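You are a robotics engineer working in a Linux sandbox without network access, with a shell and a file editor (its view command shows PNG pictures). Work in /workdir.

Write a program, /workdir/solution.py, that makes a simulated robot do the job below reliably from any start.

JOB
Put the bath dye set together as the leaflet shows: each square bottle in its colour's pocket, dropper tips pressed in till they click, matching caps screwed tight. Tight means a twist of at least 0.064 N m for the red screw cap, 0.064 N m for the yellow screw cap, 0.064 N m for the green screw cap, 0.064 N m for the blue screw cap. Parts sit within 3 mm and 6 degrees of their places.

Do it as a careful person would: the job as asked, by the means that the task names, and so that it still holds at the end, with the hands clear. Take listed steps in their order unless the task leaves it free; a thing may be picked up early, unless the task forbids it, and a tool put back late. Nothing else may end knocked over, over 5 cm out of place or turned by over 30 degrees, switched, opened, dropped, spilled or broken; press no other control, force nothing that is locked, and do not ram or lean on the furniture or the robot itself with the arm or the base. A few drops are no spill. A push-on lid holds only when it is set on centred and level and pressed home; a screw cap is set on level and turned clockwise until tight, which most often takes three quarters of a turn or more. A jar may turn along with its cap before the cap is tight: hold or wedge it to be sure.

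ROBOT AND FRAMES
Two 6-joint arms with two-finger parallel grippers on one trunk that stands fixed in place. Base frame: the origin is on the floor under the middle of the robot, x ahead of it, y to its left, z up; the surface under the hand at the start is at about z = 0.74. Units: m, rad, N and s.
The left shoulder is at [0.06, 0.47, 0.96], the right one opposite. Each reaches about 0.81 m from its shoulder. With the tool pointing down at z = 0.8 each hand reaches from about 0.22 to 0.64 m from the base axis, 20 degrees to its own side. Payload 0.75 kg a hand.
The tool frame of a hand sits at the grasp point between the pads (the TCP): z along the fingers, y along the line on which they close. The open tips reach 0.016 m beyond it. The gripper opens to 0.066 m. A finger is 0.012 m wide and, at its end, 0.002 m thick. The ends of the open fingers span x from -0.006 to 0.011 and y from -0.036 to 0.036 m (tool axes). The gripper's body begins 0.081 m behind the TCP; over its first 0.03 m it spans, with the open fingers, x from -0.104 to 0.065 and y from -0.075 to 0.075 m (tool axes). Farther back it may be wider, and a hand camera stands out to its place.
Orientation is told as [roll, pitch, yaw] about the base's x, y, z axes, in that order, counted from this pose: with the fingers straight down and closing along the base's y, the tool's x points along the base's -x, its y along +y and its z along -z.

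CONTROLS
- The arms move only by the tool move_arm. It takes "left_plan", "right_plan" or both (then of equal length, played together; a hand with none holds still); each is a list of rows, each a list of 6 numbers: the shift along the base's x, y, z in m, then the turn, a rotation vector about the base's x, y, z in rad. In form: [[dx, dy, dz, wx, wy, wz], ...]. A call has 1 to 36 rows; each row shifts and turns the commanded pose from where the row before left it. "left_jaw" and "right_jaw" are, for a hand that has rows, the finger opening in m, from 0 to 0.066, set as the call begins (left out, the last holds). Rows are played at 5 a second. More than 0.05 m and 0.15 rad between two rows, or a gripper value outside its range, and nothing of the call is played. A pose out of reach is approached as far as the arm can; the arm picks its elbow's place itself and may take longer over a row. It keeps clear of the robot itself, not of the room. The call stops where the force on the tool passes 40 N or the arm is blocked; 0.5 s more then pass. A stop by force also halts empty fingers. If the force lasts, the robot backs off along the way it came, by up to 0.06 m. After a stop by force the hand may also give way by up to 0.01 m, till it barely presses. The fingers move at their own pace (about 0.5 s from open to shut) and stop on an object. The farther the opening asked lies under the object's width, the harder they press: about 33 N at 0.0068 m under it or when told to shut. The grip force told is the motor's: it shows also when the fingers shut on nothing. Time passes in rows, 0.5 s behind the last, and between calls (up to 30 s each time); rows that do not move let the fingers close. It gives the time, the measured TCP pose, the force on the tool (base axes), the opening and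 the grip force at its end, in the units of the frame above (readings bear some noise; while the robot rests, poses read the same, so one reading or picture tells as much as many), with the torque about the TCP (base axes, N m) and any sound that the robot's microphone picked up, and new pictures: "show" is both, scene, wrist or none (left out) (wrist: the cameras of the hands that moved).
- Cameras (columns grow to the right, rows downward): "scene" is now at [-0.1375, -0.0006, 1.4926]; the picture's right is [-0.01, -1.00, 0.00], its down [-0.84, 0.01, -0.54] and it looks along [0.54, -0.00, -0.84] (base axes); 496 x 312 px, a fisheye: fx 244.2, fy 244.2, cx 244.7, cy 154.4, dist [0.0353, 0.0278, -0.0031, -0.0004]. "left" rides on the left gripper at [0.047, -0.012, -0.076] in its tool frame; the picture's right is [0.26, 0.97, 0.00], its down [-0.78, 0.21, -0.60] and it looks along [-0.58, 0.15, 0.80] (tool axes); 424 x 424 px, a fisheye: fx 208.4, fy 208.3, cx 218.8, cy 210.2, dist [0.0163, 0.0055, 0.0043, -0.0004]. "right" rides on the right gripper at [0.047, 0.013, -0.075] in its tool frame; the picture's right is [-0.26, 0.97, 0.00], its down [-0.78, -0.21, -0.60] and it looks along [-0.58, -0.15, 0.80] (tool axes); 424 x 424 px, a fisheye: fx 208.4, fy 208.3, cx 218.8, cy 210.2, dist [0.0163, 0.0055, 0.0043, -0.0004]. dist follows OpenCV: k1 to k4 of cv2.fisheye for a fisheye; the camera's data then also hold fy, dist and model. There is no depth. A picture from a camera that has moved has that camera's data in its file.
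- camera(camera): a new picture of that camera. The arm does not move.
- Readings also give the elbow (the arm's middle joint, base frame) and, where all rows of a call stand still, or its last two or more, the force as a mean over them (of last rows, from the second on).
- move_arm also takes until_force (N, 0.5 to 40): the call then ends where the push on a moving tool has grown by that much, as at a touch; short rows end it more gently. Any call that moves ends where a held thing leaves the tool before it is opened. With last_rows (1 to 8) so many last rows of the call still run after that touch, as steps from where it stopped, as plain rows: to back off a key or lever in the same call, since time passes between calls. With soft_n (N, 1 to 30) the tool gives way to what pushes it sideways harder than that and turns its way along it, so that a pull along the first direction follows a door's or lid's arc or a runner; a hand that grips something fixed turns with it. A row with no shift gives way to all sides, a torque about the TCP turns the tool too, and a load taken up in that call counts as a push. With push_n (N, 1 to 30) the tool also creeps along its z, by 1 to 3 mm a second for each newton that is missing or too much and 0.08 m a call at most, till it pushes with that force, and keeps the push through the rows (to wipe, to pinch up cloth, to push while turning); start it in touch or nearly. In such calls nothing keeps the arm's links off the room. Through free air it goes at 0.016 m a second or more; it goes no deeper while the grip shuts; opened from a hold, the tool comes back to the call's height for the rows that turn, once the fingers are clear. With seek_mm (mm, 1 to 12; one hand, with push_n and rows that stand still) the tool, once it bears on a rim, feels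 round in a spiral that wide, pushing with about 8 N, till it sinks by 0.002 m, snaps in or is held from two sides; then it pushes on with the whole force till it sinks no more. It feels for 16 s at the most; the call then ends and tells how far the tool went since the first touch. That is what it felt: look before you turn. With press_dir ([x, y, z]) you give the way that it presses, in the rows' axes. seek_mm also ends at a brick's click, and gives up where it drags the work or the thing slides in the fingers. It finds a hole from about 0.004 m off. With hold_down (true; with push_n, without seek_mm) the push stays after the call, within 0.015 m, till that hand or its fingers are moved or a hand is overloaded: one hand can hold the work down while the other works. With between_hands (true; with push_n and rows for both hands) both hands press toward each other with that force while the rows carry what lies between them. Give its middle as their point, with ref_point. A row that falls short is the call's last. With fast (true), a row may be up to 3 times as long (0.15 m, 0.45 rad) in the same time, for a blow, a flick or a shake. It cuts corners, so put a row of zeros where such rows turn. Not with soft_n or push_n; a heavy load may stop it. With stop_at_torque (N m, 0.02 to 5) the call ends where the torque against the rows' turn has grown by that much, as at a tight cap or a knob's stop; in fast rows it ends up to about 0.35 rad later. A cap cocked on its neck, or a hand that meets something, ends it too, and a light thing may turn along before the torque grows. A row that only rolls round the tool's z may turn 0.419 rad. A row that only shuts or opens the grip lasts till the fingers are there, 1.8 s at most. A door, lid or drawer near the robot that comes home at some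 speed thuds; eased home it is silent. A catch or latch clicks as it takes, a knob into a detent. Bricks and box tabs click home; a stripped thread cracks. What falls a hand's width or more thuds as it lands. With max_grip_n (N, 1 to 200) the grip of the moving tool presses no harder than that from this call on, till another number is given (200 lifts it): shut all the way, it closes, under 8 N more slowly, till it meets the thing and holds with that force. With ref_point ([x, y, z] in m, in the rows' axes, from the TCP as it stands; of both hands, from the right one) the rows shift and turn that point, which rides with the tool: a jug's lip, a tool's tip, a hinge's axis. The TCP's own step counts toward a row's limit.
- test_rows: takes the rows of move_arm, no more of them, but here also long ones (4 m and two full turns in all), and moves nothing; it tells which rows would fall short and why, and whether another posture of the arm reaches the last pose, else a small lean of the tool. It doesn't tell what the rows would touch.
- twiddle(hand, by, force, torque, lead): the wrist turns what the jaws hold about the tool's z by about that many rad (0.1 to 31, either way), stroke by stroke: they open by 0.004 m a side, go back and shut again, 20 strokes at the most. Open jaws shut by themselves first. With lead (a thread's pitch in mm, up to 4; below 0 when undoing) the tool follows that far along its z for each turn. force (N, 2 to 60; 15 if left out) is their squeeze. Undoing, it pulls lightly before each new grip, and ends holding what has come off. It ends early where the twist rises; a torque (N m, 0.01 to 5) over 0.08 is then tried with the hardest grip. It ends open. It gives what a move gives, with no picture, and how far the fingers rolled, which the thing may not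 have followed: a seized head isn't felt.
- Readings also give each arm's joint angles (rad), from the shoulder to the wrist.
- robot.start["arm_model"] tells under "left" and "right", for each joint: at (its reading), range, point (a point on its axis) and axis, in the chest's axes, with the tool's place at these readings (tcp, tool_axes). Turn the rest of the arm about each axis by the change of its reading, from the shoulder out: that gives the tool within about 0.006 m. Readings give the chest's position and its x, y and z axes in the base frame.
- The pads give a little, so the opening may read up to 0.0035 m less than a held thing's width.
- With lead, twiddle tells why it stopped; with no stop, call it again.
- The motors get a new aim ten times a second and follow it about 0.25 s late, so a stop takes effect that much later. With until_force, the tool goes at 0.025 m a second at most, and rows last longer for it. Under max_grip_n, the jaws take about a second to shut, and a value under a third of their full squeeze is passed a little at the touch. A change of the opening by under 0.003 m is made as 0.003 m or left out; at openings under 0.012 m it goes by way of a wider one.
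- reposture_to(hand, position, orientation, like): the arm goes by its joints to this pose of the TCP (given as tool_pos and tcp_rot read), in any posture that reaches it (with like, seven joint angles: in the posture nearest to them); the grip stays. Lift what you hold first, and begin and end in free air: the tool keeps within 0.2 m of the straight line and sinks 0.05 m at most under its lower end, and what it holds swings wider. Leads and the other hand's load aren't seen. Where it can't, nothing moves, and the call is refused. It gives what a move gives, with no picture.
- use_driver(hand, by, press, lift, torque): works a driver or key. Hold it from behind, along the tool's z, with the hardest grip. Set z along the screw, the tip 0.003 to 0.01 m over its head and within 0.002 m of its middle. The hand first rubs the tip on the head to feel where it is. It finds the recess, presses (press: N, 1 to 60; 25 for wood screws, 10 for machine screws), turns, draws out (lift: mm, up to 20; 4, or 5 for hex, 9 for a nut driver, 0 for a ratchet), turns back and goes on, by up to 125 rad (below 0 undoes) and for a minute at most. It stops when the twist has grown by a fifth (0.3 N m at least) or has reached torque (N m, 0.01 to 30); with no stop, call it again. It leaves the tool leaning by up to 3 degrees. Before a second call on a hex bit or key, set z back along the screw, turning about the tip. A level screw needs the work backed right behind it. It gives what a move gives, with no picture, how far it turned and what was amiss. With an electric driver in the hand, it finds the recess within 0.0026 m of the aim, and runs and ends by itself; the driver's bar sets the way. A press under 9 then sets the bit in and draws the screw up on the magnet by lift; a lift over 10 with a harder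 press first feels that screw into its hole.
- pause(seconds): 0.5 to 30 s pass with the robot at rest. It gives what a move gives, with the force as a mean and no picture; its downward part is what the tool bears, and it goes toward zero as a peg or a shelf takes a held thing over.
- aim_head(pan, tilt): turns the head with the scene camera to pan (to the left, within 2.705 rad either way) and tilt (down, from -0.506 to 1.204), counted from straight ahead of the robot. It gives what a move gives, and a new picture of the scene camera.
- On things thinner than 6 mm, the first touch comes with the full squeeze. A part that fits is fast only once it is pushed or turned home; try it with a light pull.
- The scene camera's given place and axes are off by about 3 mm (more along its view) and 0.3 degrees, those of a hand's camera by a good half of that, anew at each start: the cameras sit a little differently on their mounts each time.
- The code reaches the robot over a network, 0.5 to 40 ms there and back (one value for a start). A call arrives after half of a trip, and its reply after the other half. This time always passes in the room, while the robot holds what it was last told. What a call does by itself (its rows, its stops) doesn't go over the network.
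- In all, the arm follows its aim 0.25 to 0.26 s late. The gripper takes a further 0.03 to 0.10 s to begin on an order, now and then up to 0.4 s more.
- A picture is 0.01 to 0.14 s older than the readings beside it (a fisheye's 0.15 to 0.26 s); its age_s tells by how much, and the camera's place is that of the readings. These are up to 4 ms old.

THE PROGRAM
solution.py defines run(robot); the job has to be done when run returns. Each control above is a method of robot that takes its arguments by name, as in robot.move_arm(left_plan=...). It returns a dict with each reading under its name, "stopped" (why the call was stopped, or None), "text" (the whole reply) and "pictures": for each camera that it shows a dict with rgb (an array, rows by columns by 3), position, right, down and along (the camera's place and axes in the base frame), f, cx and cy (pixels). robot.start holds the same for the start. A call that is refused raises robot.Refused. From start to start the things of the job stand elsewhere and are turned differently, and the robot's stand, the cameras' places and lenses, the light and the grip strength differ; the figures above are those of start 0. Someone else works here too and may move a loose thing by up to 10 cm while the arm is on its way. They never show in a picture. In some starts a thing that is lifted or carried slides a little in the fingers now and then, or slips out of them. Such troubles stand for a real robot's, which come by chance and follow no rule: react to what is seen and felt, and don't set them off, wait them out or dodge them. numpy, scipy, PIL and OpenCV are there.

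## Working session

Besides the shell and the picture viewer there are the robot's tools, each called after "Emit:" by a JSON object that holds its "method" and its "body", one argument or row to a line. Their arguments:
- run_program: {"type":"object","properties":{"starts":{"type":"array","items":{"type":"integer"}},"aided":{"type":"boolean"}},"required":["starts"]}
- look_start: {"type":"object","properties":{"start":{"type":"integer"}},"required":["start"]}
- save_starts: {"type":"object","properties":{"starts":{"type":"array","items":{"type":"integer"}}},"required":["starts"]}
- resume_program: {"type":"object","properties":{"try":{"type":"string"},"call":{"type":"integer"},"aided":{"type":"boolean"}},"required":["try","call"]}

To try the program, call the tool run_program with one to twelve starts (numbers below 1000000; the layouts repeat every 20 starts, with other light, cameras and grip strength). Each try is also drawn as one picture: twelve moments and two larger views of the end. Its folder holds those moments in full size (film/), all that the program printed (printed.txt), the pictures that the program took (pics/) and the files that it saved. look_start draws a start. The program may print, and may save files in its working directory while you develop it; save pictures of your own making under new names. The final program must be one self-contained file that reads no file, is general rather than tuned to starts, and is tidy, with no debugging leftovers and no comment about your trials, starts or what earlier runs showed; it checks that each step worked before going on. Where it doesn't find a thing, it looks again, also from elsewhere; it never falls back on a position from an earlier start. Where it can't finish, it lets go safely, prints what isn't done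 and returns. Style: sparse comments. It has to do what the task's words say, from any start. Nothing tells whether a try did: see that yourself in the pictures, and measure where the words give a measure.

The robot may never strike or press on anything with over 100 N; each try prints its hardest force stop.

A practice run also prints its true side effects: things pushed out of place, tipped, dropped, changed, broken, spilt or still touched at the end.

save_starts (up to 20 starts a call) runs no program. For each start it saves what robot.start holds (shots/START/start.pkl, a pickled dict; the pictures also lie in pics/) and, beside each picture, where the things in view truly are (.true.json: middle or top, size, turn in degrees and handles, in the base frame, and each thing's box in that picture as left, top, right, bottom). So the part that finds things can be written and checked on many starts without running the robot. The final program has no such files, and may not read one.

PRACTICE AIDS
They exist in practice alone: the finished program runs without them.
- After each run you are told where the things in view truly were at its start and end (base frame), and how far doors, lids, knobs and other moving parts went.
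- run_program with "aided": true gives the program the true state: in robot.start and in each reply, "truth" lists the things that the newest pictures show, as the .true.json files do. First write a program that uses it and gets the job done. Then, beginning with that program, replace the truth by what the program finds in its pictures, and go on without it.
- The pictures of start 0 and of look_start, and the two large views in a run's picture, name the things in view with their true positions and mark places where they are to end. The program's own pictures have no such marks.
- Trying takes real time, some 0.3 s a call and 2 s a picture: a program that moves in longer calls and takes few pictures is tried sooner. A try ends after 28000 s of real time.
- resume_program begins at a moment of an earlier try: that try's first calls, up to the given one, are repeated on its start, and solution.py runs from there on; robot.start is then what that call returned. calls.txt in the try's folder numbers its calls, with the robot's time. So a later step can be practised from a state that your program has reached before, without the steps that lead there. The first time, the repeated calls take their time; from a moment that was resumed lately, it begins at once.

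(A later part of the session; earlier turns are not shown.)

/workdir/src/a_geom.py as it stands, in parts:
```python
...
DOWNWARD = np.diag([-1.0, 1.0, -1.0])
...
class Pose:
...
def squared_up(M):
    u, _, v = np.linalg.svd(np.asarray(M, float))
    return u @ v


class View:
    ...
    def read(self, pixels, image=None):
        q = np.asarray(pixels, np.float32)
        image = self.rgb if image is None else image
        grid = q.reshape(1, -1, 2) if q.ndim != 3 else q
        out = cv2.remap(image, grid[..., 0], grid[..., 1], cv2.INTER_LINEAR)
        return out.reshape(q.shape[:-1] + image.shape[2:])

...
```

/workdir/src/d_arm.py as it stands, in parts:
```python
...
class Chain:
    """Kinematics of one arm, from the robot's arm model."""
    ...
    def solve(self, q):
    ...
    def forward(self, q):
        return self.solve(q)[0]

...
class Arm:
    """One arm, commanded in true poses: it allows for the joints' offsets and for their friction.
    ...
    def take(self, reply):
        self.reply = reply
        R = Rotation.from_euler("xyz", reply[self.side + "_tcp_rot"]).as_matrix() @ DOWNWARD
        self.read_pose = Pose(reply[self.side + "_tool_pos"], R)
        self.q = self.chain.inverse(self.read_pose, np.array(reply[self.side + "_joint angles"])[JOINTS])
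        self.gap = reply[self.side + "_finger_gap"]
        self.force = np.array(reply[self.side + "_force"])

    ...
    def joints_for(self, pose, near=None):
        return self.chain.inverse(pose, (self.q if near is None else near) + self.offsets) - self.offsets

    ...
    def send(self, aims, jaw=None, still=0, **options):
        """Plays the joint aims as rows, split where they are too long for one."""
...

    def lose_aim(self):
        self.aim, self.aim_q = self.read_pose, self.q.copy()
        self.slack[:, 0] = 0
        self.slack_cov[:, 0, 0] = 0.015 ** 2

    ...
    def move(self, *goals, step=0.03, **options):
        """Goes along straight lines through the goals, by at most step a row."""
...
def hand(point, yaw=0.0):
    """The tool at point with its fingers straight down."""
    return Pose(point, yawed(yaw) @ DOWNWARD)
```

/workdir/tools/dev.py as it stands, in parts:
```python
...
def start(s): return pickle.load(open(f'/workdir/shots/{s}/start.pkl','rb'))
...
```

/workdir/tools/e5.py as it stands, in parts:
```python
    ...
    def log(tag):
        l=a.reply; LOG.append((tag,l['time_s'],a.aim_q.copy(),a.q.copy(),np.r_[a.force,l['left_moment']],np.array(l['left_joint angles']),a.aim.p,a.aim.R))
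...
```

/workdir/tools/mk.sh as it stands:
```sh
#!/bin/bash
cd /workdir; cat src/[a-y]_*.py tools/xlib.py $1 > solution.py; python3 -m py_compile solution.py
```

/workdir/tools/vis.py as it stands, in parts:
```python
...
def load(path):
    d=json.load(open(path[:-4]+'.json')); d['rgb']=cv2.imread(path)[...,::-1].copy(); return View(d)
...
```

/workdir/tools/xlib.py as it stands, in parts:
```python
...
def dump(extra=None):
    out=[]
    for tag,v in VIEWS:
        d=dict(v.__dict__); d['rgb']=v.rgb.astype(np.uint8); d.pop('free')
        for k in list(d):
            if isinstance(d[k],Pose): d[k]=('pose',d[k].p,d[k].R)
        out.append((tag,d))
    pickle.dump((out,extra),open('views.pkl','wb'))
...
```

```bash
cd /workdir && cat > tools/t8.py <<'E'
exec(open('/workdir/tools/dev.py').read())
st=start(7); chest=Pose(st["chest position"],squared_up(np.array(st["chest axes"]).T)); ch=Chain(st['arm_model']['left'],chest)
LOG=pickle.load(open(glob.glob('/workdir/runs/008*/log.pkl')[0],'rb'))
np.set_printoptions(formatter={'float':lambda x:'%6.1f'%x})
prev=None
for tag,t,aim,q,W,ja,p,R in LOG:
    if tag not in sys.argv[1:]+['go','start']: prev=(aim,q); continue
    J=ch.solve(q)[1]
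    if prev: print(tag,'da',(aim-prev[0])*1e3,'dq',(q-prev[1])*1e3,'lag',(aim-q)*1e3,'tau',J.T@W*10)
    prev=(aim,q)
E
python3 tools/t8.py 0j1 0j2 0j4 yaw
```

```text
go da [ -92.0 -568.4 1280.3    0.0 -742.8  -90.4] dq [ -83.3 -558.1 1280.4   -1.1 -734.6  -79.2] lag [  -8.7  -10.3   -0.1    1.1   -8.3  -11.2] tau [   0.2    2.2  -17.1    0.1  -12.5    0.4]
0j1 da [   0.0    8.0    0.0    0.0    0.0    0.0] dq [  -3.1   -4.2   11.5   -0.0   -7.2   -3.1] lag [  -5.6    2.0  -11.6    1.1   -1.0   -8.1] tau [  -2.5    6.9  -11.1   -1.4  -10.4   -0.2]
0j1 da [   0.0    8.0    0.0    0.0    0.0    0.0] dq [  -1.7   -0.1    0.3    3.5    2.3   -7.2] lag [  -3.9   10.1  -11.8   -2.5   -3.3   -0.9] tau [   3.4    9.3    8.1    0.9    0.7   -0.3]
0j1 da [   0.0    8.0    0.0    0.0    0.0    0.0] dq [  -1.6    0.8   -0.6   -0.5   -3.0   -1.4] lag [  -2.2   17.3  -11.2   -2.0   -0.3    0.5] tau [   0.3    3.1    0.8    0.1   -1.3    0.1]
0j1 da [   0.0    8.0    0.0    0.0    0.0    0.0] dq [  -0.2    0.7   -0.9    0.0    0.1    1.8] lag [  -2.0   24.6  -10.4   -2.0   -0.4   -1.3] tau [   0.2   -6.5  -11.3    0.3   -4.1    0.0]
0j1 da [   0.0    8.0    0.0    0.0    0.0    0.0] dq [  -1.0   -1.3    2.1   -0.2    2.7   -2.9] lag [  -1.1   33.9  -12.5   -1.8   -3.2    1.6] tau [   4.1   -4.5    4.4    1.6    3.9    0.1]
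0j1 da [   0.0    8.0    0.0    0.0    0.0    0.0] dq [   0.2    4.0    1.4   -0.4   -3.2    0.4] lag [  -1.3   37.9  -13.9   -1.4    0.1    1.2] tau [   1.0   -5.9   -4.7    0.1    0.1   -0.1]
0j1 da [   0.0    8.0    0.0    0.0    0.0    0.0] dq [   0.4    7.9   -1.4    0.3   -0.1    0.3] lag [  -1.7   38.0  -12.5   -1.7    0.2    1.0] tau [   7.6  -14.5    1.2   -0.1    5.0    0.0]
0j1 da [   0.0    8.0    0.0    0.0    0.0    0.0] dq [   0.4    6.5    1.0   -1.2   -0.9    0.9] lag [  -2.1   39.5  -13.6   -0.4    1.1    0.1] tau [   6.8  -12.8   -0.3    0.0    5.1    0.3]
0j1 da [   0.0    0.0    0.0    0.0    0.0    0.0] dq [   0.8    1.3   -1.5   -1.3    1.8    1.4] lag [  -2.9   38.2  -12.1    0.9   -0.7   -1.3] tau [   4.9  -18.7   -1.3   -1.2    4.9    0.6]
0j1 da [   0.0    0.0    0.0    0.0    0.0    0.0] dq [  -0.0    0.1    0.1   -0.0   -0.3   -0.0] lag [  -2.9   38.0  -12.2    0.9   -0.4   -1.3] tau [   0.5  -13.8    3.2   -2.8    6.2    0.5]
0j1 da [   0.0   -8.0    0.0    0.0    0.0    0.0] dq [   0.3    0.2    0.0    0.0   -0.2    0.3] lag [  -3.3   29.8  -12.2    0.9   -0.2   -1.6] tau [   0.9  -16.8   -8.1   -2.5   -0.6    0.2]
0j1 da [   0.0   -8.0    0.0    0.0    0.0    0.0] dq [  -0.5    0.5   -0.9    1.8    1.5   -1.3] lag [  -2.7   21.3  -11.4   -0.9   -1.7   -0.3] tau [   1.5  -11.4   -8.0   -1.2   -1.3    0.2]
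0j1 da [   0.0   -8.0    0.0    0.0    0.0    0.0] dq [   0.6   -0.5    0.9   -0.7    0.4   -1.2] lag [  -3.3   13.8  -12.3   -0.2   -2.2    0.9] tau [   1.1    6.3    5.0    0.4   -0.6   -0.2]
0j1 da [   0.0   -8.0    0.0    0.0    0.0    0.0] dq [  -0.8   -0.5    0.5    1.3   -1.6   -0.3] lag [  -2.5    6.3  -12.7   -1.5   -0.6    1.2] tau [   1.4    0.0   -9.9   -0.1   -6.0   -0.2]
0j1 da [   0.0   -8.0    0.0    0.0    0.0    0.0] dq [   0.3    0.4   -0.9   -0.8    4.9    0.6] lag [  -2.8   -2.0  -11.8   -0.7   -5.5    0.6] tau [   0.1   12.0   12.9   -0.2    2.8   -0.1]
0j1 da [   0.0   -8.0    0.0    0.0    0.0    0.0] dq [  -0.9   -2.5   -1.7    0.2    0.6    0.0] lag [  -1.9   -7.5  -10.1   -0.9   -6.2    0.5] tau [   2.0    8.2   -4.8    0.8   -6.0    0.0]
0j1 da [   0.0   -8.0    0.0    0.0    0.0    0.0] dq [  -1.3   -4.7   -0.7    1.5    0.2   -0.8] lag [  -0.6  -10.8   -9.4   -2.4   -6.4    1.4] tau [   2.7   10.8    3.7    0.3   -1.8   -0.5]
0j1 da [   0.0   -8.0    0.0    0.0    0.0    0.0] dq [  -0.4   -4.6   -2.3   -0.1    1.9   -1.3] lag [  -0.2  -14.2   -7.1   -2.3   -8.3    2.7] tau [   0.4   14.2    2.5   -0.3   -4.3    0.0]
0j1 da [   0.0   -8.0    0.0    0.0    0.0    0.0] dq [  -0.1  -10.4    2.6    0.1   -0.8   -1.1] lag [  -0.1  -11.9   -9.7   -2.4   -7.5    3.8] tau [   3.5   10.8    0.0    0.7   -5.4   -0.2]
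0j1 da [   0.0   -8.0    0.0    0.0    0.0    0.0] dq [   0.6   -7.3   -0.7   -0.7   -1.2    0.9] lag [  -0.7  -12.6   -8.9   -1.7   -6.3    3.0] tau [   1.0   15.1    7.7    0.2   -1.3   -0.0]
0j1 da [   0.0   -8.0    0.0    0.0    0.0    0.0] dq [  -0.5   -5.1   -2.8    0.6    2.1   -0.8] lag [  -0.1  -15.4   -6.1   -2.3   -8.4    3.8] tau [  -0.7   11.7    4.9   -0.6   -1.9   -0.2]
0j1 da [   0.0   -8.0    0.0    0.0    0.0    0.0] dq [   0.9   -8.9   -0.1   -0.7   -0.1    1.1] lag [  -1.0  -14.5   -6.0   -1.6   -8.3    2.7] tau [  -3.0   11.0    2.6   -1.4   -3.5   -0.3]
0j1 da [   0.0   -8.0    0.0    0.0    0.0    0.0] dq [  -0.3   -4.0   -0.2   -0.0   -0.8   -0.3] lag [  -0.7  -18.5   -5.8   -1.6   -7.5    3.0] tau [  -0.7   15.7    8.1   -0.4   -1.6   -0.0]
0j1 da [   0.0   -8.0    0.0    0.0    0.0    0.0] dq [   0.0  -11.7   -1.0    0.3    0.5    0.7] lag [  -0.7  -14.8   -4.8   -1.9   -8.0    2.3] tau [  -0.7   10.6    0.7   -0.2   -4.5    0.2]
0j1 da [   0.0   -8.0    0.0    0.0    0.0    0.0] dq [  -0.6   -6.6    0.8    1.3   -0.8   -1.2] lag [  -0.1  -16.2   -5.6   -3.2   -7.2    3.5] tau [  -2.2   11.2    1.5   -1.2   -3.8   -0.2]
0j1 da [   0.0   -8.0    0.0    0.0    0.0    0.0] dq [   0.6   -9.0    0.0   -2.1    1.4    1.2] lag [  -0.7  -15.2   -5.7   -1.1   -8.6    2.3] tau [   0.8   15.3    7.4    0.1   -1.9   -0.0]
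0j1 da [   0.0    0.0    0.0    0.0    0.0    0.0] dq [   0.0   -2.1   -1.6    0.4    1.5   -0.2] lag [  -0.7  -13.1   -4.1   -1.5  -10.1    2.5] tau [   2.0    8.8    0.3    0.3   -3.5   -0.1]
0j1 da [   0.0    0.0    0.0    0.0    0.0    0.0] dq [  -0.3   -0.4   -0.4    0.7   -0.0   -0.6] lag [  -0.4  -12.7   -3.7   -2.2  -10.0    3.0] tau [   1.9   10.7    1.4    0.3   -3.8   -0.0]
0j1 da [   0.0    8.0    0.0    0.0    0.0    0.0] dq [  -1.1   -0.3   -0.4    2.7   -2.5   -3.3] lag [   0.7   -4.3   -3.3   -5.0   -7.6    6.3] tau [  -0.5    3.3   -4.2   -0.5   -4.2   -0.2]
0j1 da [   0.0    8.0    0.0    0.0    0.0    0.0] dq [   0.1   -0.2   -0.3   -1.4   -1.5    5.6] lag [   0.6    3.9   -3.0   -3.5   -6.1    0.7] tau [  -0.4    8.2    6.3    0.6    0.8    0.7]
0j1 da [   0.0    8.0    0.0    0.0    0.0    0.0] dq [  -0.2    0.1   -0.5    0.0    0.4   -0.2] lag [   0.8   11.8   -2.5   -3.5   -6.5    0.9] tau [  -0.6   -2.7   -2.3   -0.2    0.7   -0.3]
0j1 da [   0.0    8.0    0.0    0.0    0.0    0.0] dq [   0.2   -0.1    0.5   -0.0   -0.4    0.2] lag [   0.6   19.9   -3.0   -3.5   -6.1    0.7] tau [   4.0   -3.7   -3.6    1.6   -0.5    0.2]
0j1 da [   0.0    8.0    0.0    0.0    0.0    0.0] dq [   0.2   -0.2    0.3   -2.4   -0.5    1.1] lag [   0.4   28.1   -3.3   -1.1   -5.6   -0.4] tau [  -3.1   -7.8   -3.4   -0.9    2.1    0.1]
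0j1 da [   0.0    8.0    0.0    0.0    0.0    0.0] dq [  -0.4    6.2    0.2    0.9   -0.8    0.4] lag [   0.9   29.9   -3.5   -2.0   -4.7   -0.8] tau [  -2.2   -6.7   -0.2   -0.5    2.6    0.0]
0j1 da [   0.0    8.0    0.0    0.0    0.0    0.0] dq [   1.2    6.8    0.4   -1.9    0.3    1.2] lag [  -0.4   31.1   -3.9   -0.1   -5.0   -1.9] tau [   1.1   -7.1   -1.1    0.6    2.7    0.0]
0j1 da [   0.0    8.0    0.0    0.0    0.0    0.0] dq [  -0.6    7.4    0.8    1.2   -1.2   -1.0] lag [   0.3   31.7   -4.7   -1.3   -3.8   -0.9] tau [  -0.8   -8.2   -3.5   -0.4    2.2    0.1]
0j2 da [   0.0    0.0    5.0    0.0    0.0    0.0] dq [  -0.4    2.9    1.3    0.3    2.2   -0.4] lag [   0.7   28.9   -1.0   -1.6   -6.1   -0.5] tau [  -3.4   -6.4   -8.2   -1.4   -3.1    0.1]
0j2 da [   0.0    0.0    5.0    0.0    0.0    0.0] dq [   0.3   -1.3    5.7    0.5   -1.6    0.1] lag [   0.4   30.2   -1.7   -2.1   -4.5   -0.7] tau [   1.9   -8.4   -6.7    0.7   -1.1   -0.0]
0j2 da [   0.0    0.0    5.0    0.0    0.0    0.0] dq [   0.1    1.1    4.9   -0.6   -0.3    0.4] lag [   0.2   29.1   -1.6   -1.5   -4.2   -1.1] tau [   0.0   -6.5   -7.7    0.1   -1.8   -0.1]
0j2 da [   0.0    0.0    5.0    0.0    0.0    0.0] dq [   0.5    0.5    2.1   -0.2    1.1    0.7] lag [  -0.3   28.6    1.3   -1.3   -5.3   -1.8] tau [   1.0  -10.1  -10.5    0.7   -3.2    0.2]
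0j2 da [   0.0    0.0    5.0    0.0    0.0    0.0] dq [  -0.2    0.5   12.6    0.4   -1.6   -0.2] lag [  -0.1   28.1   -6.3   -1.6   -3.7   -1.5] tau [  -6.2   -9.1  -11.5   -2.4   -2.9    0.1]
0j2 da [   0.0    0.0    5.0    0.0    0.0    0.0] dq [  -0.3   -0.7    7.6    1.4   -3.6   -0.9] lag [   0.2   28.8   -8.9   -3.0   -0.1   -0.7] tau [   0.5   -8.1   -9.0   -0.5   -2.1   -0.3]
0j2 da [   0.0    0.0    5.0    0.0    0.0    0.0] dq [  -0.2   -0.1    2.3    0.5    0.6   -0.4] lag [   0.4   28.9   -6.3   -3.5   -0.6   -0.3] tau [  -4.7   -6.3   -7.1   -1.6   -3.2    0.2]
0j2 da [   0.0    0.0    5.0    0.0    0.0    0.0] dq [  -0.1    1.0    2.8    0.1    1.2   -0.1] lag [   0.5   27.9   -4.1   -3.5   -1.8   -0.1] tau [  -2.5   -6.3   -9.8   -1.1   -4.8   -0.4]
0j2 da [   0.0    0.0    0.0    0.0    0.0    0.0] dq [   0.2    0.1    0.6   -0.6    0.1    0.4] lag [   0.3   27.8   -4.6   -2.9   -2.0   -0.6] tau [  -0.6   -5.4   -9.2    0.1   -4.4    0.2]
0j2 da [   0.0    0.0    0.0    0.0    0.0    0.0] dq [   0.1   -0.6    1.7    0.0   -1.1    0.1] lag [   0.2   28.4   -6.3   -2.9   -0.9   -0.7] tau [  -0.2   -9.5  -11.5    0.1   -4.1    0.1]
0j2 da [   0.0    0.0   -5.0    0.0    0.0    0.0] dq [   0.1    0.2   -0.4    0.5    2.9   -0.1] lag [   0.1   28.2  -10.9   -3.3   -3.8   -0.6] tau [  -2.4    1.0    4.6   -1.0    1.4    0.1]
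0j2 da [   0.0    0.0   -5.0    0.0    0.0    0.0] dq [   0.1    0.1   -0.5   -0.7    1.2    0.4] lag [  -0.1   28.0  -15.4   -2.7   -5.1   -1.0] tau [   1.9    2.1   11.2    0.7    7.0   -0.1]
0j2 da [   0.0    0.0   -5.0    0.0    0.0    0.0] dq [   0.3    0.3   -7.9    0.6    1.7    0.1] lag [  -0.4   27.7  -12.5   -3.3   -6.8   -1.1] tau [  -1.6    1.6   14.7   -0.6    9.4    0.2]
0j2 da [   0.0    0.0   -5.0    0.0    0.0    0.0] dq [   0.2    0.7   -7.0   -1.6    1.5    0.8] lag [  -0.5   27.0  -10.5   -1.7   -8.3   -1.9] tau [  -2.7   -1.6    9.6   -1.2    7.1   -0.1]
0j2 da [   0.0    0.0   -5.0    0.0    0.0    0.0] dq [  -0.4   -0.9    1.1    1.3   -1.8   -0.9] lag [  -0.1   27.9  -16.6   -3.0   -6.5   -1.0] tau [   1.7    3.1   14.3    0.8    8.5    0.1]
0j2 da [   0.0    0.0   -5.0    0.0    0.0    0.0] dq [  -0.4    1.2   -3.8   -0.7   -1.6   -0.1] lag [   0.2   26.7  -17.8   -2.3   -4.9   -0.9] tau [  -0.7   -1.6    2.0    0.1    3.2    0.0]
0j2 da [   0.0    0.0   -5.0    0.0    0.0    0.0] dq [   0.2   -0.1   -6.7   -0.5   -1.0    0.4] lag [   0.0   26.7  -16.0   -1.8   -3.9   -1.3] tau [   0.3    7.7   20.4    0.7   10.5    0.1]
0j2 da [   0.0    0.0   -5.0    0.0    0.0    0.0] dq [  -0.5   -0.6   -9.5    1.5    4.9   -1.1] lag [   0.5   27.3  -11.5   -3.2   -8.7   -0.1] tau [   3.8    4.3   18.1    1.2   10.7   -0.2]
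0j2 da [   0.0    0.0   -5.0    0.0    0.0    0.0] dq [   0.3    0.7   -5.0   -0.7    0.1    0.5] lag [   0.3   26.6  -11.6   -2.5   -8.8   -0.6] tau [   4.1    6.1   22.4    1.6   13.2   -0.3]
0j2 da [   0.0    0.0   -5.0    0.0    0.0    0.0] dq [   0.2   -0.3   -1.8    1.3   -4.4   -2.4] lag [   0.0   27.0  -14.7   -3.8   -4.4    1.7] tau [  -1.5    2.6    6.1   -0.6    4.5    0.2]
0j2 da [   0.0    0.0   -5.0    0.0    0.0    0.0] dq [   0.4    0.5  -10.4    0.5    4.1    2.1] lag [  -0.4   26.5   -9.4   -4.3   -8.5   -0.4] tau [   0.1    4.2   21.4   -0.0   13.1   -0.1]
0j2 da [   0.0    0.0   -5.0    0.0    0.0    0.0] dq [  -0.4    0.8   -5.8   -0.0    0.0   -0.5] lag [   0.0   25.6   -8.5   -4.3   -8.5    0.1] tau [  -0.6    5.3   16.0   -0.6    9.5   -0.1]
0j2 da [   0.0    0.0   -5.0    0.0    0.0    0.0] dq [  -0.3    0.9   -3.2    0.7    1.5   -0.6] lag [   0.4   24.8  -10.3   -5.0  -10.0    0.7] tau [  -0.7    8.0   21.8   -0.2   11.9    0.2]
0j2 da [   0.0    0.0   -5.0    0.0    0.0    0.0] dq [   0.8   -0.4   -3.7   -3.0   -4.1    1.8] lag [  -0.5   25.2  -11.6   -2.0   -5.9   -1.1] tau [  -0.4   -0.3   12.5    0.2    9.1    0.1]
0j2 da [   0.0    0.0   -5.0    0.0    0.0    0.0] dq [  -0.2   -0.4   -5.8   -0.3   -0.1   -0.3] lag [  -0.3   25.6  -10.8   -1.7   -5.8   -0.8] tau [  -2.9    6.2   21.8   -1.5   12.7   -0.3]
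0j2 da [   0.0    0.0   -5.0    0.0    0.0    0.0] dq [  -0.3    0.5   -7.3    1.3    0.2   -0.9] lag [  -0.0   25.1   -8.5   -3.0   -6.0    0.1] tau [   2.8    5.8   23.2    1.2   13.5    0.2]
0j2 da [   0.0    0.0    0.0    0.0    0.0    0.0] dq [   0.1    0.1   -0.6   -0.0    0.4    0.1] lag [  -0.1   24.9   -7.9   -3.0   -6.4   -0.0] tau [   1.6   -3.1    9.1   -0.1    7.6   -0.3]
0j2 da [   0.0    0.0    0.0    0.0    0.0    0.0] dq [  -0.0    0.4   -0.7    0.0    0.3   -0.0] lag [  -0.1   24.5   -7.2   -3.0   -6.7    0.0] tau [   1.1    0.4   11.8    0.5    7.8    0.0]
0j2 da [   0.0    0.0    5.0    0.0    0.0    0.0] dq [  -0.2    0.3   -0.1    0.0   -0.2   -0.2] lag [   0.1   24.2   -2.1   -3.0   -6.5    0.2] tau [  -1.0   -9.0   -9.6   -0.5   -1.9   -0.2]
0j2 da [   0.0    0.0    5.0    0.0    0.0    0.0] dq [  -0.2    0.1    4.4    0.0   -4.5   -0.2] lag [   0.2   24.1   -1.5   -3.0   -2.0    0.4] tau [  -7.1   -4.4    5.3   -2.7    4.7    0.3]
0j2 da [   0.0    0.0    5.0    0.0    0.0    0.0] dq [   0.5    1.9   -1.8   -0.9    4.3    0.9] lag [  -0.2   22.2    5.3   -2.1   -6.3   -0.6] tau [   6.7  -11.1  -10.5    2.2   -3.3   -0.2]
0j2 da [   0.0    0.0    5.0    0.0    0.0    0.0] dq [  -0.2    0.3    9.2   -0.1   -0.9    0.1] lag [  -0.1   21.9    1.1   -2.0   -5.4   -0.7] tau [  -1.7   -5.2   -8.1   -0.4   -3.3    0.0]
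0j2 da [   0.0    0.0    5.0    0.0    0.0    0.0] dq [   0.2   -1.9   15.0    0.3   -6.7    0.2] lag [  -0.2   23.8   -8.9   -2.3    1.3   -0.9] tau [  -2.1   -8.7  -11.9   -0.8   -3.7    0.0]
0j2 da [   0.0    0.0    5.0    0.0    0.0    0.0] dq [   0.1    0.3    0.9   -1.2    0.4   -1.4] lag [  -0.4   23.5   -4.8   -1.1    0.9    0.5] tau [   0.4   -4.4   -5.5    0.0   -2.5   -0.1]
0j2 da [   0.0    0.0    5.0    0.0    0.0    0.0] dq [  -0.2    1.7    0.3    2.1    5.6   -0.9] lag [  -0.1   21.8   -0.1   -3.1   -4.7    1.3] tau [  -1.2   -2.5   -1.9   -0.1   -1.4    0.3]
0j2 da [   0.0    0.0    5.0    0.0    0.0    0.0] dq [  -0.7   -0.7    9.0    1.2   -1.2   -1.1] lag [   0.6   22.6   -4.1   -4.3   -3.5    2.4] tau [   1.6   -6.3  -10.5    0.7   -3.6   -0.2]
0j4 da [   0.0    0.0    0.0    0.0    3.0    0.0] dq [   0.6    0.4    3.2   -0.9    0.8    1.0] lag [  -0.0   22.2   -7.3   -3.5   -1.3    1.5] tau [  -1.3   -6.4  -13.6   -0.2   -5.7    0.3]
0j4 da [   0.0    0.0    0.0    0.0    3.0    0.0] dq [   0.1   -0.7    1.6   -2.4   -1.2    1.0] lag [  -0.1   22.9   -8.8   -1.0    2.9    0.4] tau [   2.8   -6.3   -9.1    1.8   -3.9    0.1]
0j4 da [   0.0    0.0    0.0    0.0    3.0    0.0] dq [   0.2    1.1    1.8    0.5   -0.1    0.0] lag [  -0.3   21.8  -10.6   -1.5    6.0    0.4] tau [   0.6  -10.6  -14.3    0.3   -5.4    0.0]
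0j4 da [   0.0    0.0    0.0    0.0    3.0    0.0] dq [  -0.6   -0.5    1.0    1.2    6.4   -3.0] lag [   0.3   22.3  -11.6   -2.7    2.6    3.4] tau [  -1.5   -2.3   -2.7   -1.1   -1.8   -0.3]
0j4 da [   0.0    0.0    0.0    0.0    3.0    0.0] dq [   0.0   -0.3    0.8   -0.0   -0.6    0.0] lag [   0.3   22.6  -12.5   -2.7    6.1    3.3] tau [   2.1   -0.9   -9.0    0.3   -6.6   -0.2]
0j4 da [   0.0    0.0    0.0    0.0    3.0    0.0] dq [   0.0    0.1    0.1   -1.3    1.3    0.5] lag [   0.3   22.5  -12.6   -1.4    7.8    2.8] tau [  -1.3   -4.6   -9.3   -0.3   -6.0   -0.1]
0j4 da [   0.0    0.0    0.0    0.0    3.0    0.0] dq [  -0.1   -0.7    1.1    0.9   10.2   -0.4] lag [   0.3   23.2  -13.7   -2.3    0.5    3.2] tau [   3.8    5.5   10.1    1.3    3.3   -0.0]
0j4 da [   0.0    0.0    0.0    0.0    3.0    0.0] dq [  -0.7    0.6   -1.3    1.8    1.9   -1.4] lag [   1.1   22.6  -12.4   -4.1    1.6    4.6] tau [   0.4    1.9    7.5   -0.5    3.8   -0.0]
0j4 da [   0.0    0.0    0.0    0.0    0.0    0.0] dq [  -0.1   -0.2    0.4    0.0   -0.2   -0.1] lag [   1.2   22.8  -12.8   -4.1    1.8    4.7] tau [   2.8    1.5   -0.3    0.6   -1.6   -0.1]
0j4 da [   0.0    0.0    0.0    0.0    0.0    0.0] dq [  -0.0    0.1    0.1    0.0   -0.3   -0.0] lag [   1.2   22.7  -12.9   -4.1    2.0    4.7] tau [  -0.7   -3.3   -2.9   -0.3   -1.3    0.2]
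0j4 da [   0.0    0.0    0.0    0.0   -3.0    0.0] dq [   0.0    0.0    0.0    0.0    0.0    0.0] lag [   1.2   22.7  -12.9   -4.1   -1.0    4.7] tau [   0.5    1.9    4.4   -0.2    1.8   -0.3]
0j4 da [   0.0    0.0    0.0    0.0   -3.0    0.0] dq [   0.0   -0.0    0.0    0.0   -0.0    0.0] lag [   1.2   22.7  -12.9   -4.1   -4.0    4.7] tau [  -0.8   -5.1   -1.1   -0.5    1.3   -0.0]
0j4 da [   0.0    0.0    0.0    0.0   -3.0    0.0] dq [   0.1    0.1   -0.6   -0.0    0.4    0.1] lag [   1.1   22.6  -12.4   -4.1   -7.4    4.6] tau [   1.2    1.6   11.8    0.2    7.0   -0.0]
0j4 da [   0.0    0.0    0.0    0.0   -3.0    0.0] dq [   0.9    0.4   -0.2   -2.2   -9.2    1.8] lag [   0.1   22.2  -12.2   -1.9   -1.2    2.8] tau [   1.4   -5.8   -3.3    0.4    0.5   -0.4]
0j4 da [   0.0    0.0    0.0    0.0   -3.0    0.0] dq [  -0.0   -0.0    0.0    0.0   -0.0   -0.0] lag [   0.1   22.2  -12.2   -1.9   -4.2    2.8] tau [   0.5    2.7   12.4    0.2    6.8   -0.0]
0j4 da [   0.0    0.0    0.0    0.0   -3.0    0.0] dq [   0.1    0.4   -1.4   -0.0    1.0    0.1] lag [   0.0   21.8  -10.8   -1.9   -8.2    2.7] tau [   2.6   13.3   22.2    1.3    8.7    0.4]
0j4 da [   0.0    0.0    0.0    0.0   -3.0    0.0] dq [  -0.4    0.7   -1.4    3.0   -4.7   -1.7] lag [   0.5   21.1   -9.4   -4.9   -6.5    4.4] tau [   1.5   -2.4   -3.2    0.2    0.0    0.2]
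0j4 da [   0.0    0.0    0.0    0.0   -3.0    0.0] dq [   0.8   -0.5    0.8   -2.0   -2.9    1.6] lag [  -0.4   21.6  -10.2   -2.9   -6.6    2.8] tau [   3.4   -4.5   -4.0    1.0    0.4   -0.0]
0j4 da [   0.0    0.0    0.0    0.0   -3.0    0.0] dq [  -0.6   -0.4    1.1    1.3   -2.3   -1.1] lag [   0.2   22.0  -11.3   -4.2   -7.3    3.9] tau [  -3.6    3.1    8.4   -2.0    4.9    0.3]
0j4 da [   0.0    0.0    0.0    0.0   -3.0    0.0] dq [  -0.3    0.4   -0.5   -1.7   -9.7    2.2] lag [   0.5   21.6  -10.7   -2.6   -0.6    1.7] tau [  -3.0   -3.9   -4.6   -0.9   -0.7    0.0]
0j4 da [   0.0    0.0    0.0    0.0   -3.0    0.0] dq [   0.0    0.0    0.0    0.0    0.0    0.0] lag [   0.5   21.6  -10.7   -2.6   -3.6    1.7] tau [  -3.2   -3.7   -1.0   -1.3    1.3    0.2]
0j4 da [   0.0    0.0    0.0    0.0   -3.0    0.0] dq [  -0.0    0.4   -0.7    0.0    0.3   -0.0] lag [   0.6   21.1  -10.0   -2.6   -6.9    1.8] tau [  -5.0    4.6   15.3   -1.8    8.9    0.0]
0j4 da [   0.0    0.0    0.0    0.0   -3.0    0.0] dq [   0.2    1.5   -3.9    2.9    0.6   -3.0] lag [   0.3   19.6   -6.1   -5.5  -10.4    4.8] tau [  -4.2   -1.0    6.5   -1.5    6.2    0.3]
0j4 da [   0.0    0.0    0.0    0.0   -3.0    0.0] dq [   0.1   -1.3    2.1   -0.5   -3.7    0.3] lag [   0.2   20.9   -8.3   -5.0   -9.8    4.5] tau [   0.5   -0.2    8.0   -0.2    7.1    0.1]
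0j4 da [   0.0    0.0    0.0    0.0   -3.0    0.0] dq [   0.1    0.4   -1.5   -1.6   -8.7    0.5] lag [   0.1   20.5   -6.8   -3.4   -4.0    4.0] tau [   0.0    2.1   -1.5    0.5   -0.5    0.4]
0j4 da [   0.0    0.0    0.0    0.0   -3.0    0.0] dq [  -0.2    0.3   -0.1    0.0   -0.2   -0.2] lag [   0.3   20.1   -6.7   -3.4   -6.9    4.2] tau [  -1.4    1.3    4.8   -0.1    3.9    0.0]
0j4 da [   0.0    0.0    0.0    0.0    0.0    0.0] dq [   0.0    0.0    0.0    0.0    0.0    0.0] lag [   0.3   20.1   -6.7   -3.4   -6.9    4.2] tau [   1.0   -2.2    1.5    0.8    3.0    0.2]
0j4 da [   0.0    0.0    0.0    0.0    0.0    0.0] dq [  -0.2    0.3   -0.1    0.0   -0.2   -0.2] lag [   0.5   19.8   -6.5   -3.5   -6.7    4.4] tau [  -1.5    1.4    3.8   -0.1    3.0    0.2]
0j4 da [   0.0    0.0    0.0    0.0    3.0    0.0] dq [   0.1    0.2   -0.4   -0.0    0.2    0.1] lag [   0.4   19.6   -6.1   -3.4   -3.9    4.2] tau [   2.7   -2.3    0.3    1.6    2.0    0.3]
0j4 da [   0.0    0.0    0.0    0.0    3.0    0.0] dq [  -0.2    0.3   -0.2   -1.3    1.5    0.4] lag [   0.5   19.3   -5.9   -2.1   -2.3    3.8] tau [  -1.6   -0.3    7.6   -0.0    4.6    0.1]
0j4 da [   0.0    0.0    0.0    0.0    3.0    0.0] dq [  -0.1   -0.7    1.1    0.0   -0.4   -0.1] lag [   0.6   20.0   -7.0   -2.1    1.1    3.9] tau [  -1.3   -1.6    1.8    0.4    0.9    0.2]
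0j4 da [   0.0    0.0    0.0    0.0    3.0    0.0] dq [   0.4    0.3   -0.5   -0.7    1.0    0.7] lag [   0.2   19.7   -6.5   -1.5    3.1    3.2] tau [   2.2  -11.4  -14.4    1.6   -5.8    0.3]
0j4 da [   0.0    0.0    0.0    0.0    3.0    0.0] dq [  -0.8    0.5    0.4    1.9    5.3   -2.4] lag [   1.0   19.2   -7.0   -3.3    0.8    5.6] tau [   1.5   -2.1    1.9    0.2    1.1    0.1]
0j4 da [   0.0    0.0    0.0    0.0    3.0    0.0] dq [  -0.2   -0.9    1.5    0.0   -0.6   -0.2] lag [   1.2   20.1   -8.5   -3.3    4.4    5.8] tau [   2.7    2.7    4.5    0.4    0.8   -0.2]
0j4 da [   0.0    0.0    0.0    0.0    3.0    0.0] dq [  -0.3    1.3   -1.4    0.5    3.0   -0.4] lag [   1.5   18.8   -7.1   -3.8    4.4    6.2] tau [   0.9   -2.5  -12.4    0.2   -8.5   -0.0]
0j4 da [   0.0    0.0    0.0    0.0    3.0    0.0] dq [   0.0   -1.3    2.8   -2.0    0.9    0.8] lag [   1.5   20.1   -9.8   -1.8    6.5    5.4] tau [  -1.6   -5.9  -10.8   -0.5   -6.4    0.0]
go da [-130.6 -559.0  798.8    4.4 -240.6 -132.0] dq [-139.2 -556.4  774.1   13.3 -212.8 -142.9] lag [   6.9   15.6   14.5   -7.8  -30.9   10.8] tau [  -1.0    0.7  -14.1   -1.2   -7.9   -0.4]
go da [ 272.4 1017.3 -1475.0  -17.2  502.9  276.3] dq [ 278.0 1017.8 -1416.2  -29.6  448.9  284.6] lag [  -0.7   42.5  -54.2    3.3   24.1   -1.7] tau [  -0.8   11.1   25.4    0.1   18.5   -0.3]
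yaw da [-137.8 -436.3  666.1   13.0 -257.3 -140.3] dq [-141.7 -405.8  635.8   18.8 -242.3 -153.9] lag [   3.8  -10.0    1.0   -6.4   -1.6   10.5] tau [   1.4   -5.1  -27.1    1.0  -17.5   -0.0]
yaw da [  -0.0   -0.2    0.3    0.2   -0.6  599.9] dq [   9.0   -4.0    9.1  -21.1    0.5  616.9] lag [  -5.1   -6.2   -7.8   14.8   -2.7   -6.4] tau [  -3.3   10.8   -4.6   -1.3   -9.1    0.0]
yaw da [   0.1   -0.2    0.3   -0.1   -0.6  600.1] dq [   4.4    0.2   -5.3  -13.0   13.1  617.6] lag [  -9.4   -6.6   -2.3   27.7  -16.4  -23.9] tau [  -4.4   15.6   12.8   -1.4    1.3   -0.1]
yaw da [   0.1   -0.1    0.1   -0.4   -0.4  600.3] dq [   1.5    0.2  -22.9    0.9   30.4  595.2] lag [ -10.8   -6.9   20.8   26.4  -47.2  -18.8] tau [   0.4    8.3   13.5    0.5    5.4    0.0]
yaw da [  -0.1    0.1   -0.1    0.4    0.4 -600.3] dq [  -0.4   -0.7    6.4   -0.5  -16.8 -586.6] lag [ -10.6   -6.1   14.2   27.3  -30.0  -32.4] tau [  -5.5   -6.9  -20.8   -1.9  -11.3    0.4]
yaw da [  -0.1    0.2   -0.3    0.1    0.6 -600.1] dq [  -1.5   -1.2   13.1   11.8  -16.5 -613.0] lag [  -9.1   -4.8    0.9   15.6  -12.9  -19.6] tau [   0.3   -2.1  -14.2    0.2   -9.1    0.2]
yaw da [   0.0    0.2   -0.3   -0.2    0.6 -599.9] dq [  -4.5   -0.1    2.2   12.8   -3.0 -608.9] lag [  -4.5   -4.5   -1.7    2.7   -9.3  -10.6] tau [   4.4    3.1   -9.8    1.8   -8.7   -0.2]
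yaw da [   0.1    0.1   -0.2   -0.4    0.4 -599.7] dq [  -9.1   -0.4    0.1   20.5    5.8 -621.3] lag [   4.6   -4.0   -2.0  -18.3  -14.7   11.0] tau [   3.4    8.5    7.0    0.4    0.0   -0.4]
yaw da [   0.1    0.1   -0.1   -0.5    0.1 -599.7] dq [  -1.8   -0.9   -3.7    6.2   14.1 -600.9] lag [   6.6   -3.0    1.6  -24.9  -28.7   12.2] tau [   2.0   10.4   14.0    1.0    4.5    0.2]
yaw da [   0.1   -0.1    0.1   -0.4   -0.3 -599.7] dq [  -3.6    0.0  -21.4    2.2   24.5 -604.2] lag [  10.3   -3.1   23.2  -27.6  -53.4   16.7] tau [  -2.0    8.9   17.9   -1.4    8.0   -0.1]
yaw da [  -0.1    0.1   -0.1    0.4    0.3  599.7] dq [   0.0   -1.0   10.3    3.6  -21.6  586.4] lag [  10.1   -2.0   12.8  -30.8  -31.5   30.0] tau [   1.7   -3.5  -11.0    0.2   -5.4   -0.2]
yaw da [  -0.2   -0.2    0.3    0.9   -0.4 1199.4] dq [   7.3   -1.5   21.6  -28.7  -29.1 1223.3] lag [   2.6   -0.7   -8.5   -1.2   -2.9    6.2] tau [   2.4    3.5  -11.3    1.0   -9.1   -0.0]
```

```bash
cd /workdir && python3 - <<'E'
s=open('/workdir/src/d_arm.py').read()
s=s.replace('''    def lose_aim(self):''','''    def resync(self, pose):
        """Goes to pose by the joints, after which the commanded pose is known exactly."""
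        q = self.joints_for(pose)
        aim = self.chain.forward(q)
        angles = Rotation.from_matrix(aim.R @ DOWNWARD).as_euler("xyz")
        self.take(self.robot.reposture_to(hand=self.side, position=aim.p.tolist(), orientation=angles.tolist(), like=np.insert(q, 2, 0).tolist()))
        self.aim, self.aim_q = aim, q

    def lose_aim(self):''')
open('/workdir/src/d_arm.py','w').write(s)
E
cat > tools/e6.py <<'E'
def run(robot):
    a=Arm(robot,'left'); R=Arm(robot,'right'); R.move(hand([0.3,-0.4,1.0])); LOG=[]
    def log(tag):
        l=a.reply; LOG.append((tag,l['time_s'],a.aim_q.copy(),a.q.copy(),np.r_[a.force,l['left_moment']],np.array(l['left_joint angles']),a.aim.p,a.aim.R))
    log('start')
    a.resync(hand([0.33,0.1,0.88])); log('go'); print(a.reply['text'])
    for y in (0,.6,1.2,1.8,1.2,.6,0,-.6,-1.2,-1.8,-1.2,0):
        a.send([a.joints_for(hand([0.33,0.1,0.88],y))]); log('yaw')
    a.resync(hand([0.33,0.1,0.88])); log('go'); print(a.reply['text'])
    q0=a.aim_q.copy(); q0[1]=a.q[1]; k=1
    for j,st in ((2,.003),(4,.002),(0,.001),(3,.002)):
        q=q0.copy()
        for d in [1]*8+[-1]*16+[1]*8:
            k=-k; q=q.copy(); q[j]+=d*st; q[1]=q0[1]+k*0.007; a.send([q]); log(f'j{j}')
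    rng=np.random.default_rng(0)
    for i in range(40):
        q=q0+rng.uniform(-1,1,6)*.05; a.send([a.aim_q+(q-a.aim_q)*t for t in ((1,) if i%2 else (.33,.67,1))]); log('r')
        a.send([],still=3); log('s')
    pickle.dump(LOG,open('log.pkl','wb'))
E
tools/mk.sh tools/e6.py; sed -i "s#runs/008\*#runs/'+sys.argv[1]+'*#; s#'tau',J.T@W\*10#'ja',(aim-ja[JOINTS])*1e3#" tools/t8.py
```

```text
(no output)
```

Emit:
{"method": "run_program", "body": {
  "starts": [7],
  "aided": true
}}

```text
start 7: the program ran to its end; ended at 203 s after 223 calls; force stops 0; side effects: none; picture: runs/009_start7/film.png
truly, at the start (base frame, m): dye stand middle [0.331, -0.03, 0.757], turned -94.0 degrees; red stock bottle middle [0.222, 0.261, 0.782], turned -85.0 degrees; yellow stock bottle middle [0.217, 0.393, 0.782], turned -93.0 degrees; green stock bottle middle [0.225, 0.195, 0.782], turned -84.0 degrees; blue stock bottle middle [0.22, 0.327, 0.782], turned -90.0 degrees; dropper tip middle [0.334, -0.273, 0.764], turned -90.0 degrees; red screw cap middle [0.271, -0.327, 0.764], turned -90.0 degrees; dropper tip middle [0.334, -0.329, 0.764], turned -90.0 degrees; yellow screw cap middle [0.27, -0.447, 0.764], turned -90.0 degrees; dropper tip middle [0.334, -0.385, 0.764], turned -90.0 degrees; green screw cap middle [0.271, -0.267, 0.764], turned -90.0 degrees; dropper tip middle [0.333, -0.441, 0.764], turned -90.0 degrees; blue screw cap middle [0.271, -0.387, 0.764], turned -90.0 degrees; spare cup middle [0.465, -0.06, 0.763], turned -90.0 degrees; spare cup middle [0.48, 0.04, 0.763], turned -90.0 degrees; measuring jug middle [0.465, -0.225, 0.812], turned -90.0 degrees
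truly, at the end (base frame, m): dye stand middle [0.331, -0.03, 0.757], turned -94.0 degrees; red stock bottle middle [0.192, 0.27, 0.782], turned -90.0 degrees; yellow stock bottle middle [0.194, 0.404, 0.782], turned -102.0 degrees; green stock bottle middle [0.191, 0.203, 0.782], turned -90.0 degrees; blue stock bottle middle [0.192, 0.339, 0.782], turned -91.0 degrees; dropper tip middle [0.334, -0.273, 0.764], turned -90.0 degrees; red screw cap middle [0.271, -0.327, 0.764], turned -90.0 degrees; dropper tip middle [0.334, -0.329, 0.764], turned -90.0 degrees; yellow screw cap middle [0.27, -0.447, 0.764], turned -90.0 degrees; dropper tip middle [0.334, -0.385, 0.764], turned -90.0 degrees; green screw cap middle [0.271, -0.267, 0.764], turned -90.0 degrees; dropper tip middle [0.333, -0.441, 0.764], turned -90.0 degrees; blue screw cap middle [0.271, -0.387, 0.764], turned -90.0 degrees; spare cup middle [0.48, 0.04, 0.763], turned -90.0 degrees; spare cup middle [0.465, -0.06, 0.763], turned -90.0 degrees; stir stick middle [0.54, 0.16, 0.741], turned 70.0 degrees
time_s: 3.8
left_tool_pos: [0.3266, 0.1018, 0.861]
left_tcp_rot: [0.033, 0.024, -0.014]
left_force: [3.9, -6.4, -1.3]
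left_moment: [0.21, 0.05, -0.01]
left_finger_gap: 0.066
left_grasp_force: 0.1
left_joint angles: [0.944, 0.496, 0.0, 1.541, 0.0, 1.147, 0.929]
left_elbow: [0.1751, 0.312, 1.1948]
right_tool_pos: [0.297, -0.4005, 1.0038]
right_tcp_rot: [0.0, -0.004, 0.004]
right_force: [3.5, 1.2, 1.8]
right_moment: [0.03, 0.15, -0.01]
right_finger_gap: 0.066
right_grasp_force: 0.0
right_joint angles: [0.286, -0.354, 0.0, 2.121, -0.002, 1.37, 0.283]
right_elbow: [0.014, -0.484, 1.262]
chest position: [-0.0001, -0.0, 0.9599]
chest axes: [[1.0, 0.0, 0.0], [0.0, 1.0, 0.0], [0.0, 0.0, 1.0]]
head pan, tilt: [0.145, 1.168]
time_s: 23.2
left_tool_pos: [0.3276, 0.1036, 0.8639]
left_tcp_rot: [0.03, 0.021, -0.005]
left_force: [0.7, 0.0, -1.6]
left_moment: [-0.17, -0.1, -0.02]
left_finger_gap: 0.066
left_grasp_force: 0.0
left_joint angles: [0.941, 0.485, 0.0, 1.55, 0.0, 1.143, 0.935]
left_elbow: [0.1731, 0.3151, 1.198]
right_tool_pos: [0.296, -0.4005, 1.0036]
right_tcp_rot: [0.0, -0.007, 0.004]
right_force: [2.0, 0.9, -0.1]
right_moment: [0.0, 0.05, 0.01]
right_finger_gap: 0.066
right_grasp_force: 0.0
right_joint angles: [0.288, -0.36, 0.0, 2.126, -0.002, 1.368, 0.283]
right_elbow: [0.0122, -0.4841, 1.2619]
chest position: [-0.0001, -0.0, 0.9599]
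chest axes: [[1.0, 0.0, 0.0], [0.0, 1.0, 0.0], [0.0, 0.0, 1.0]]
head pan, tilt: [0.145, 1.168]
```

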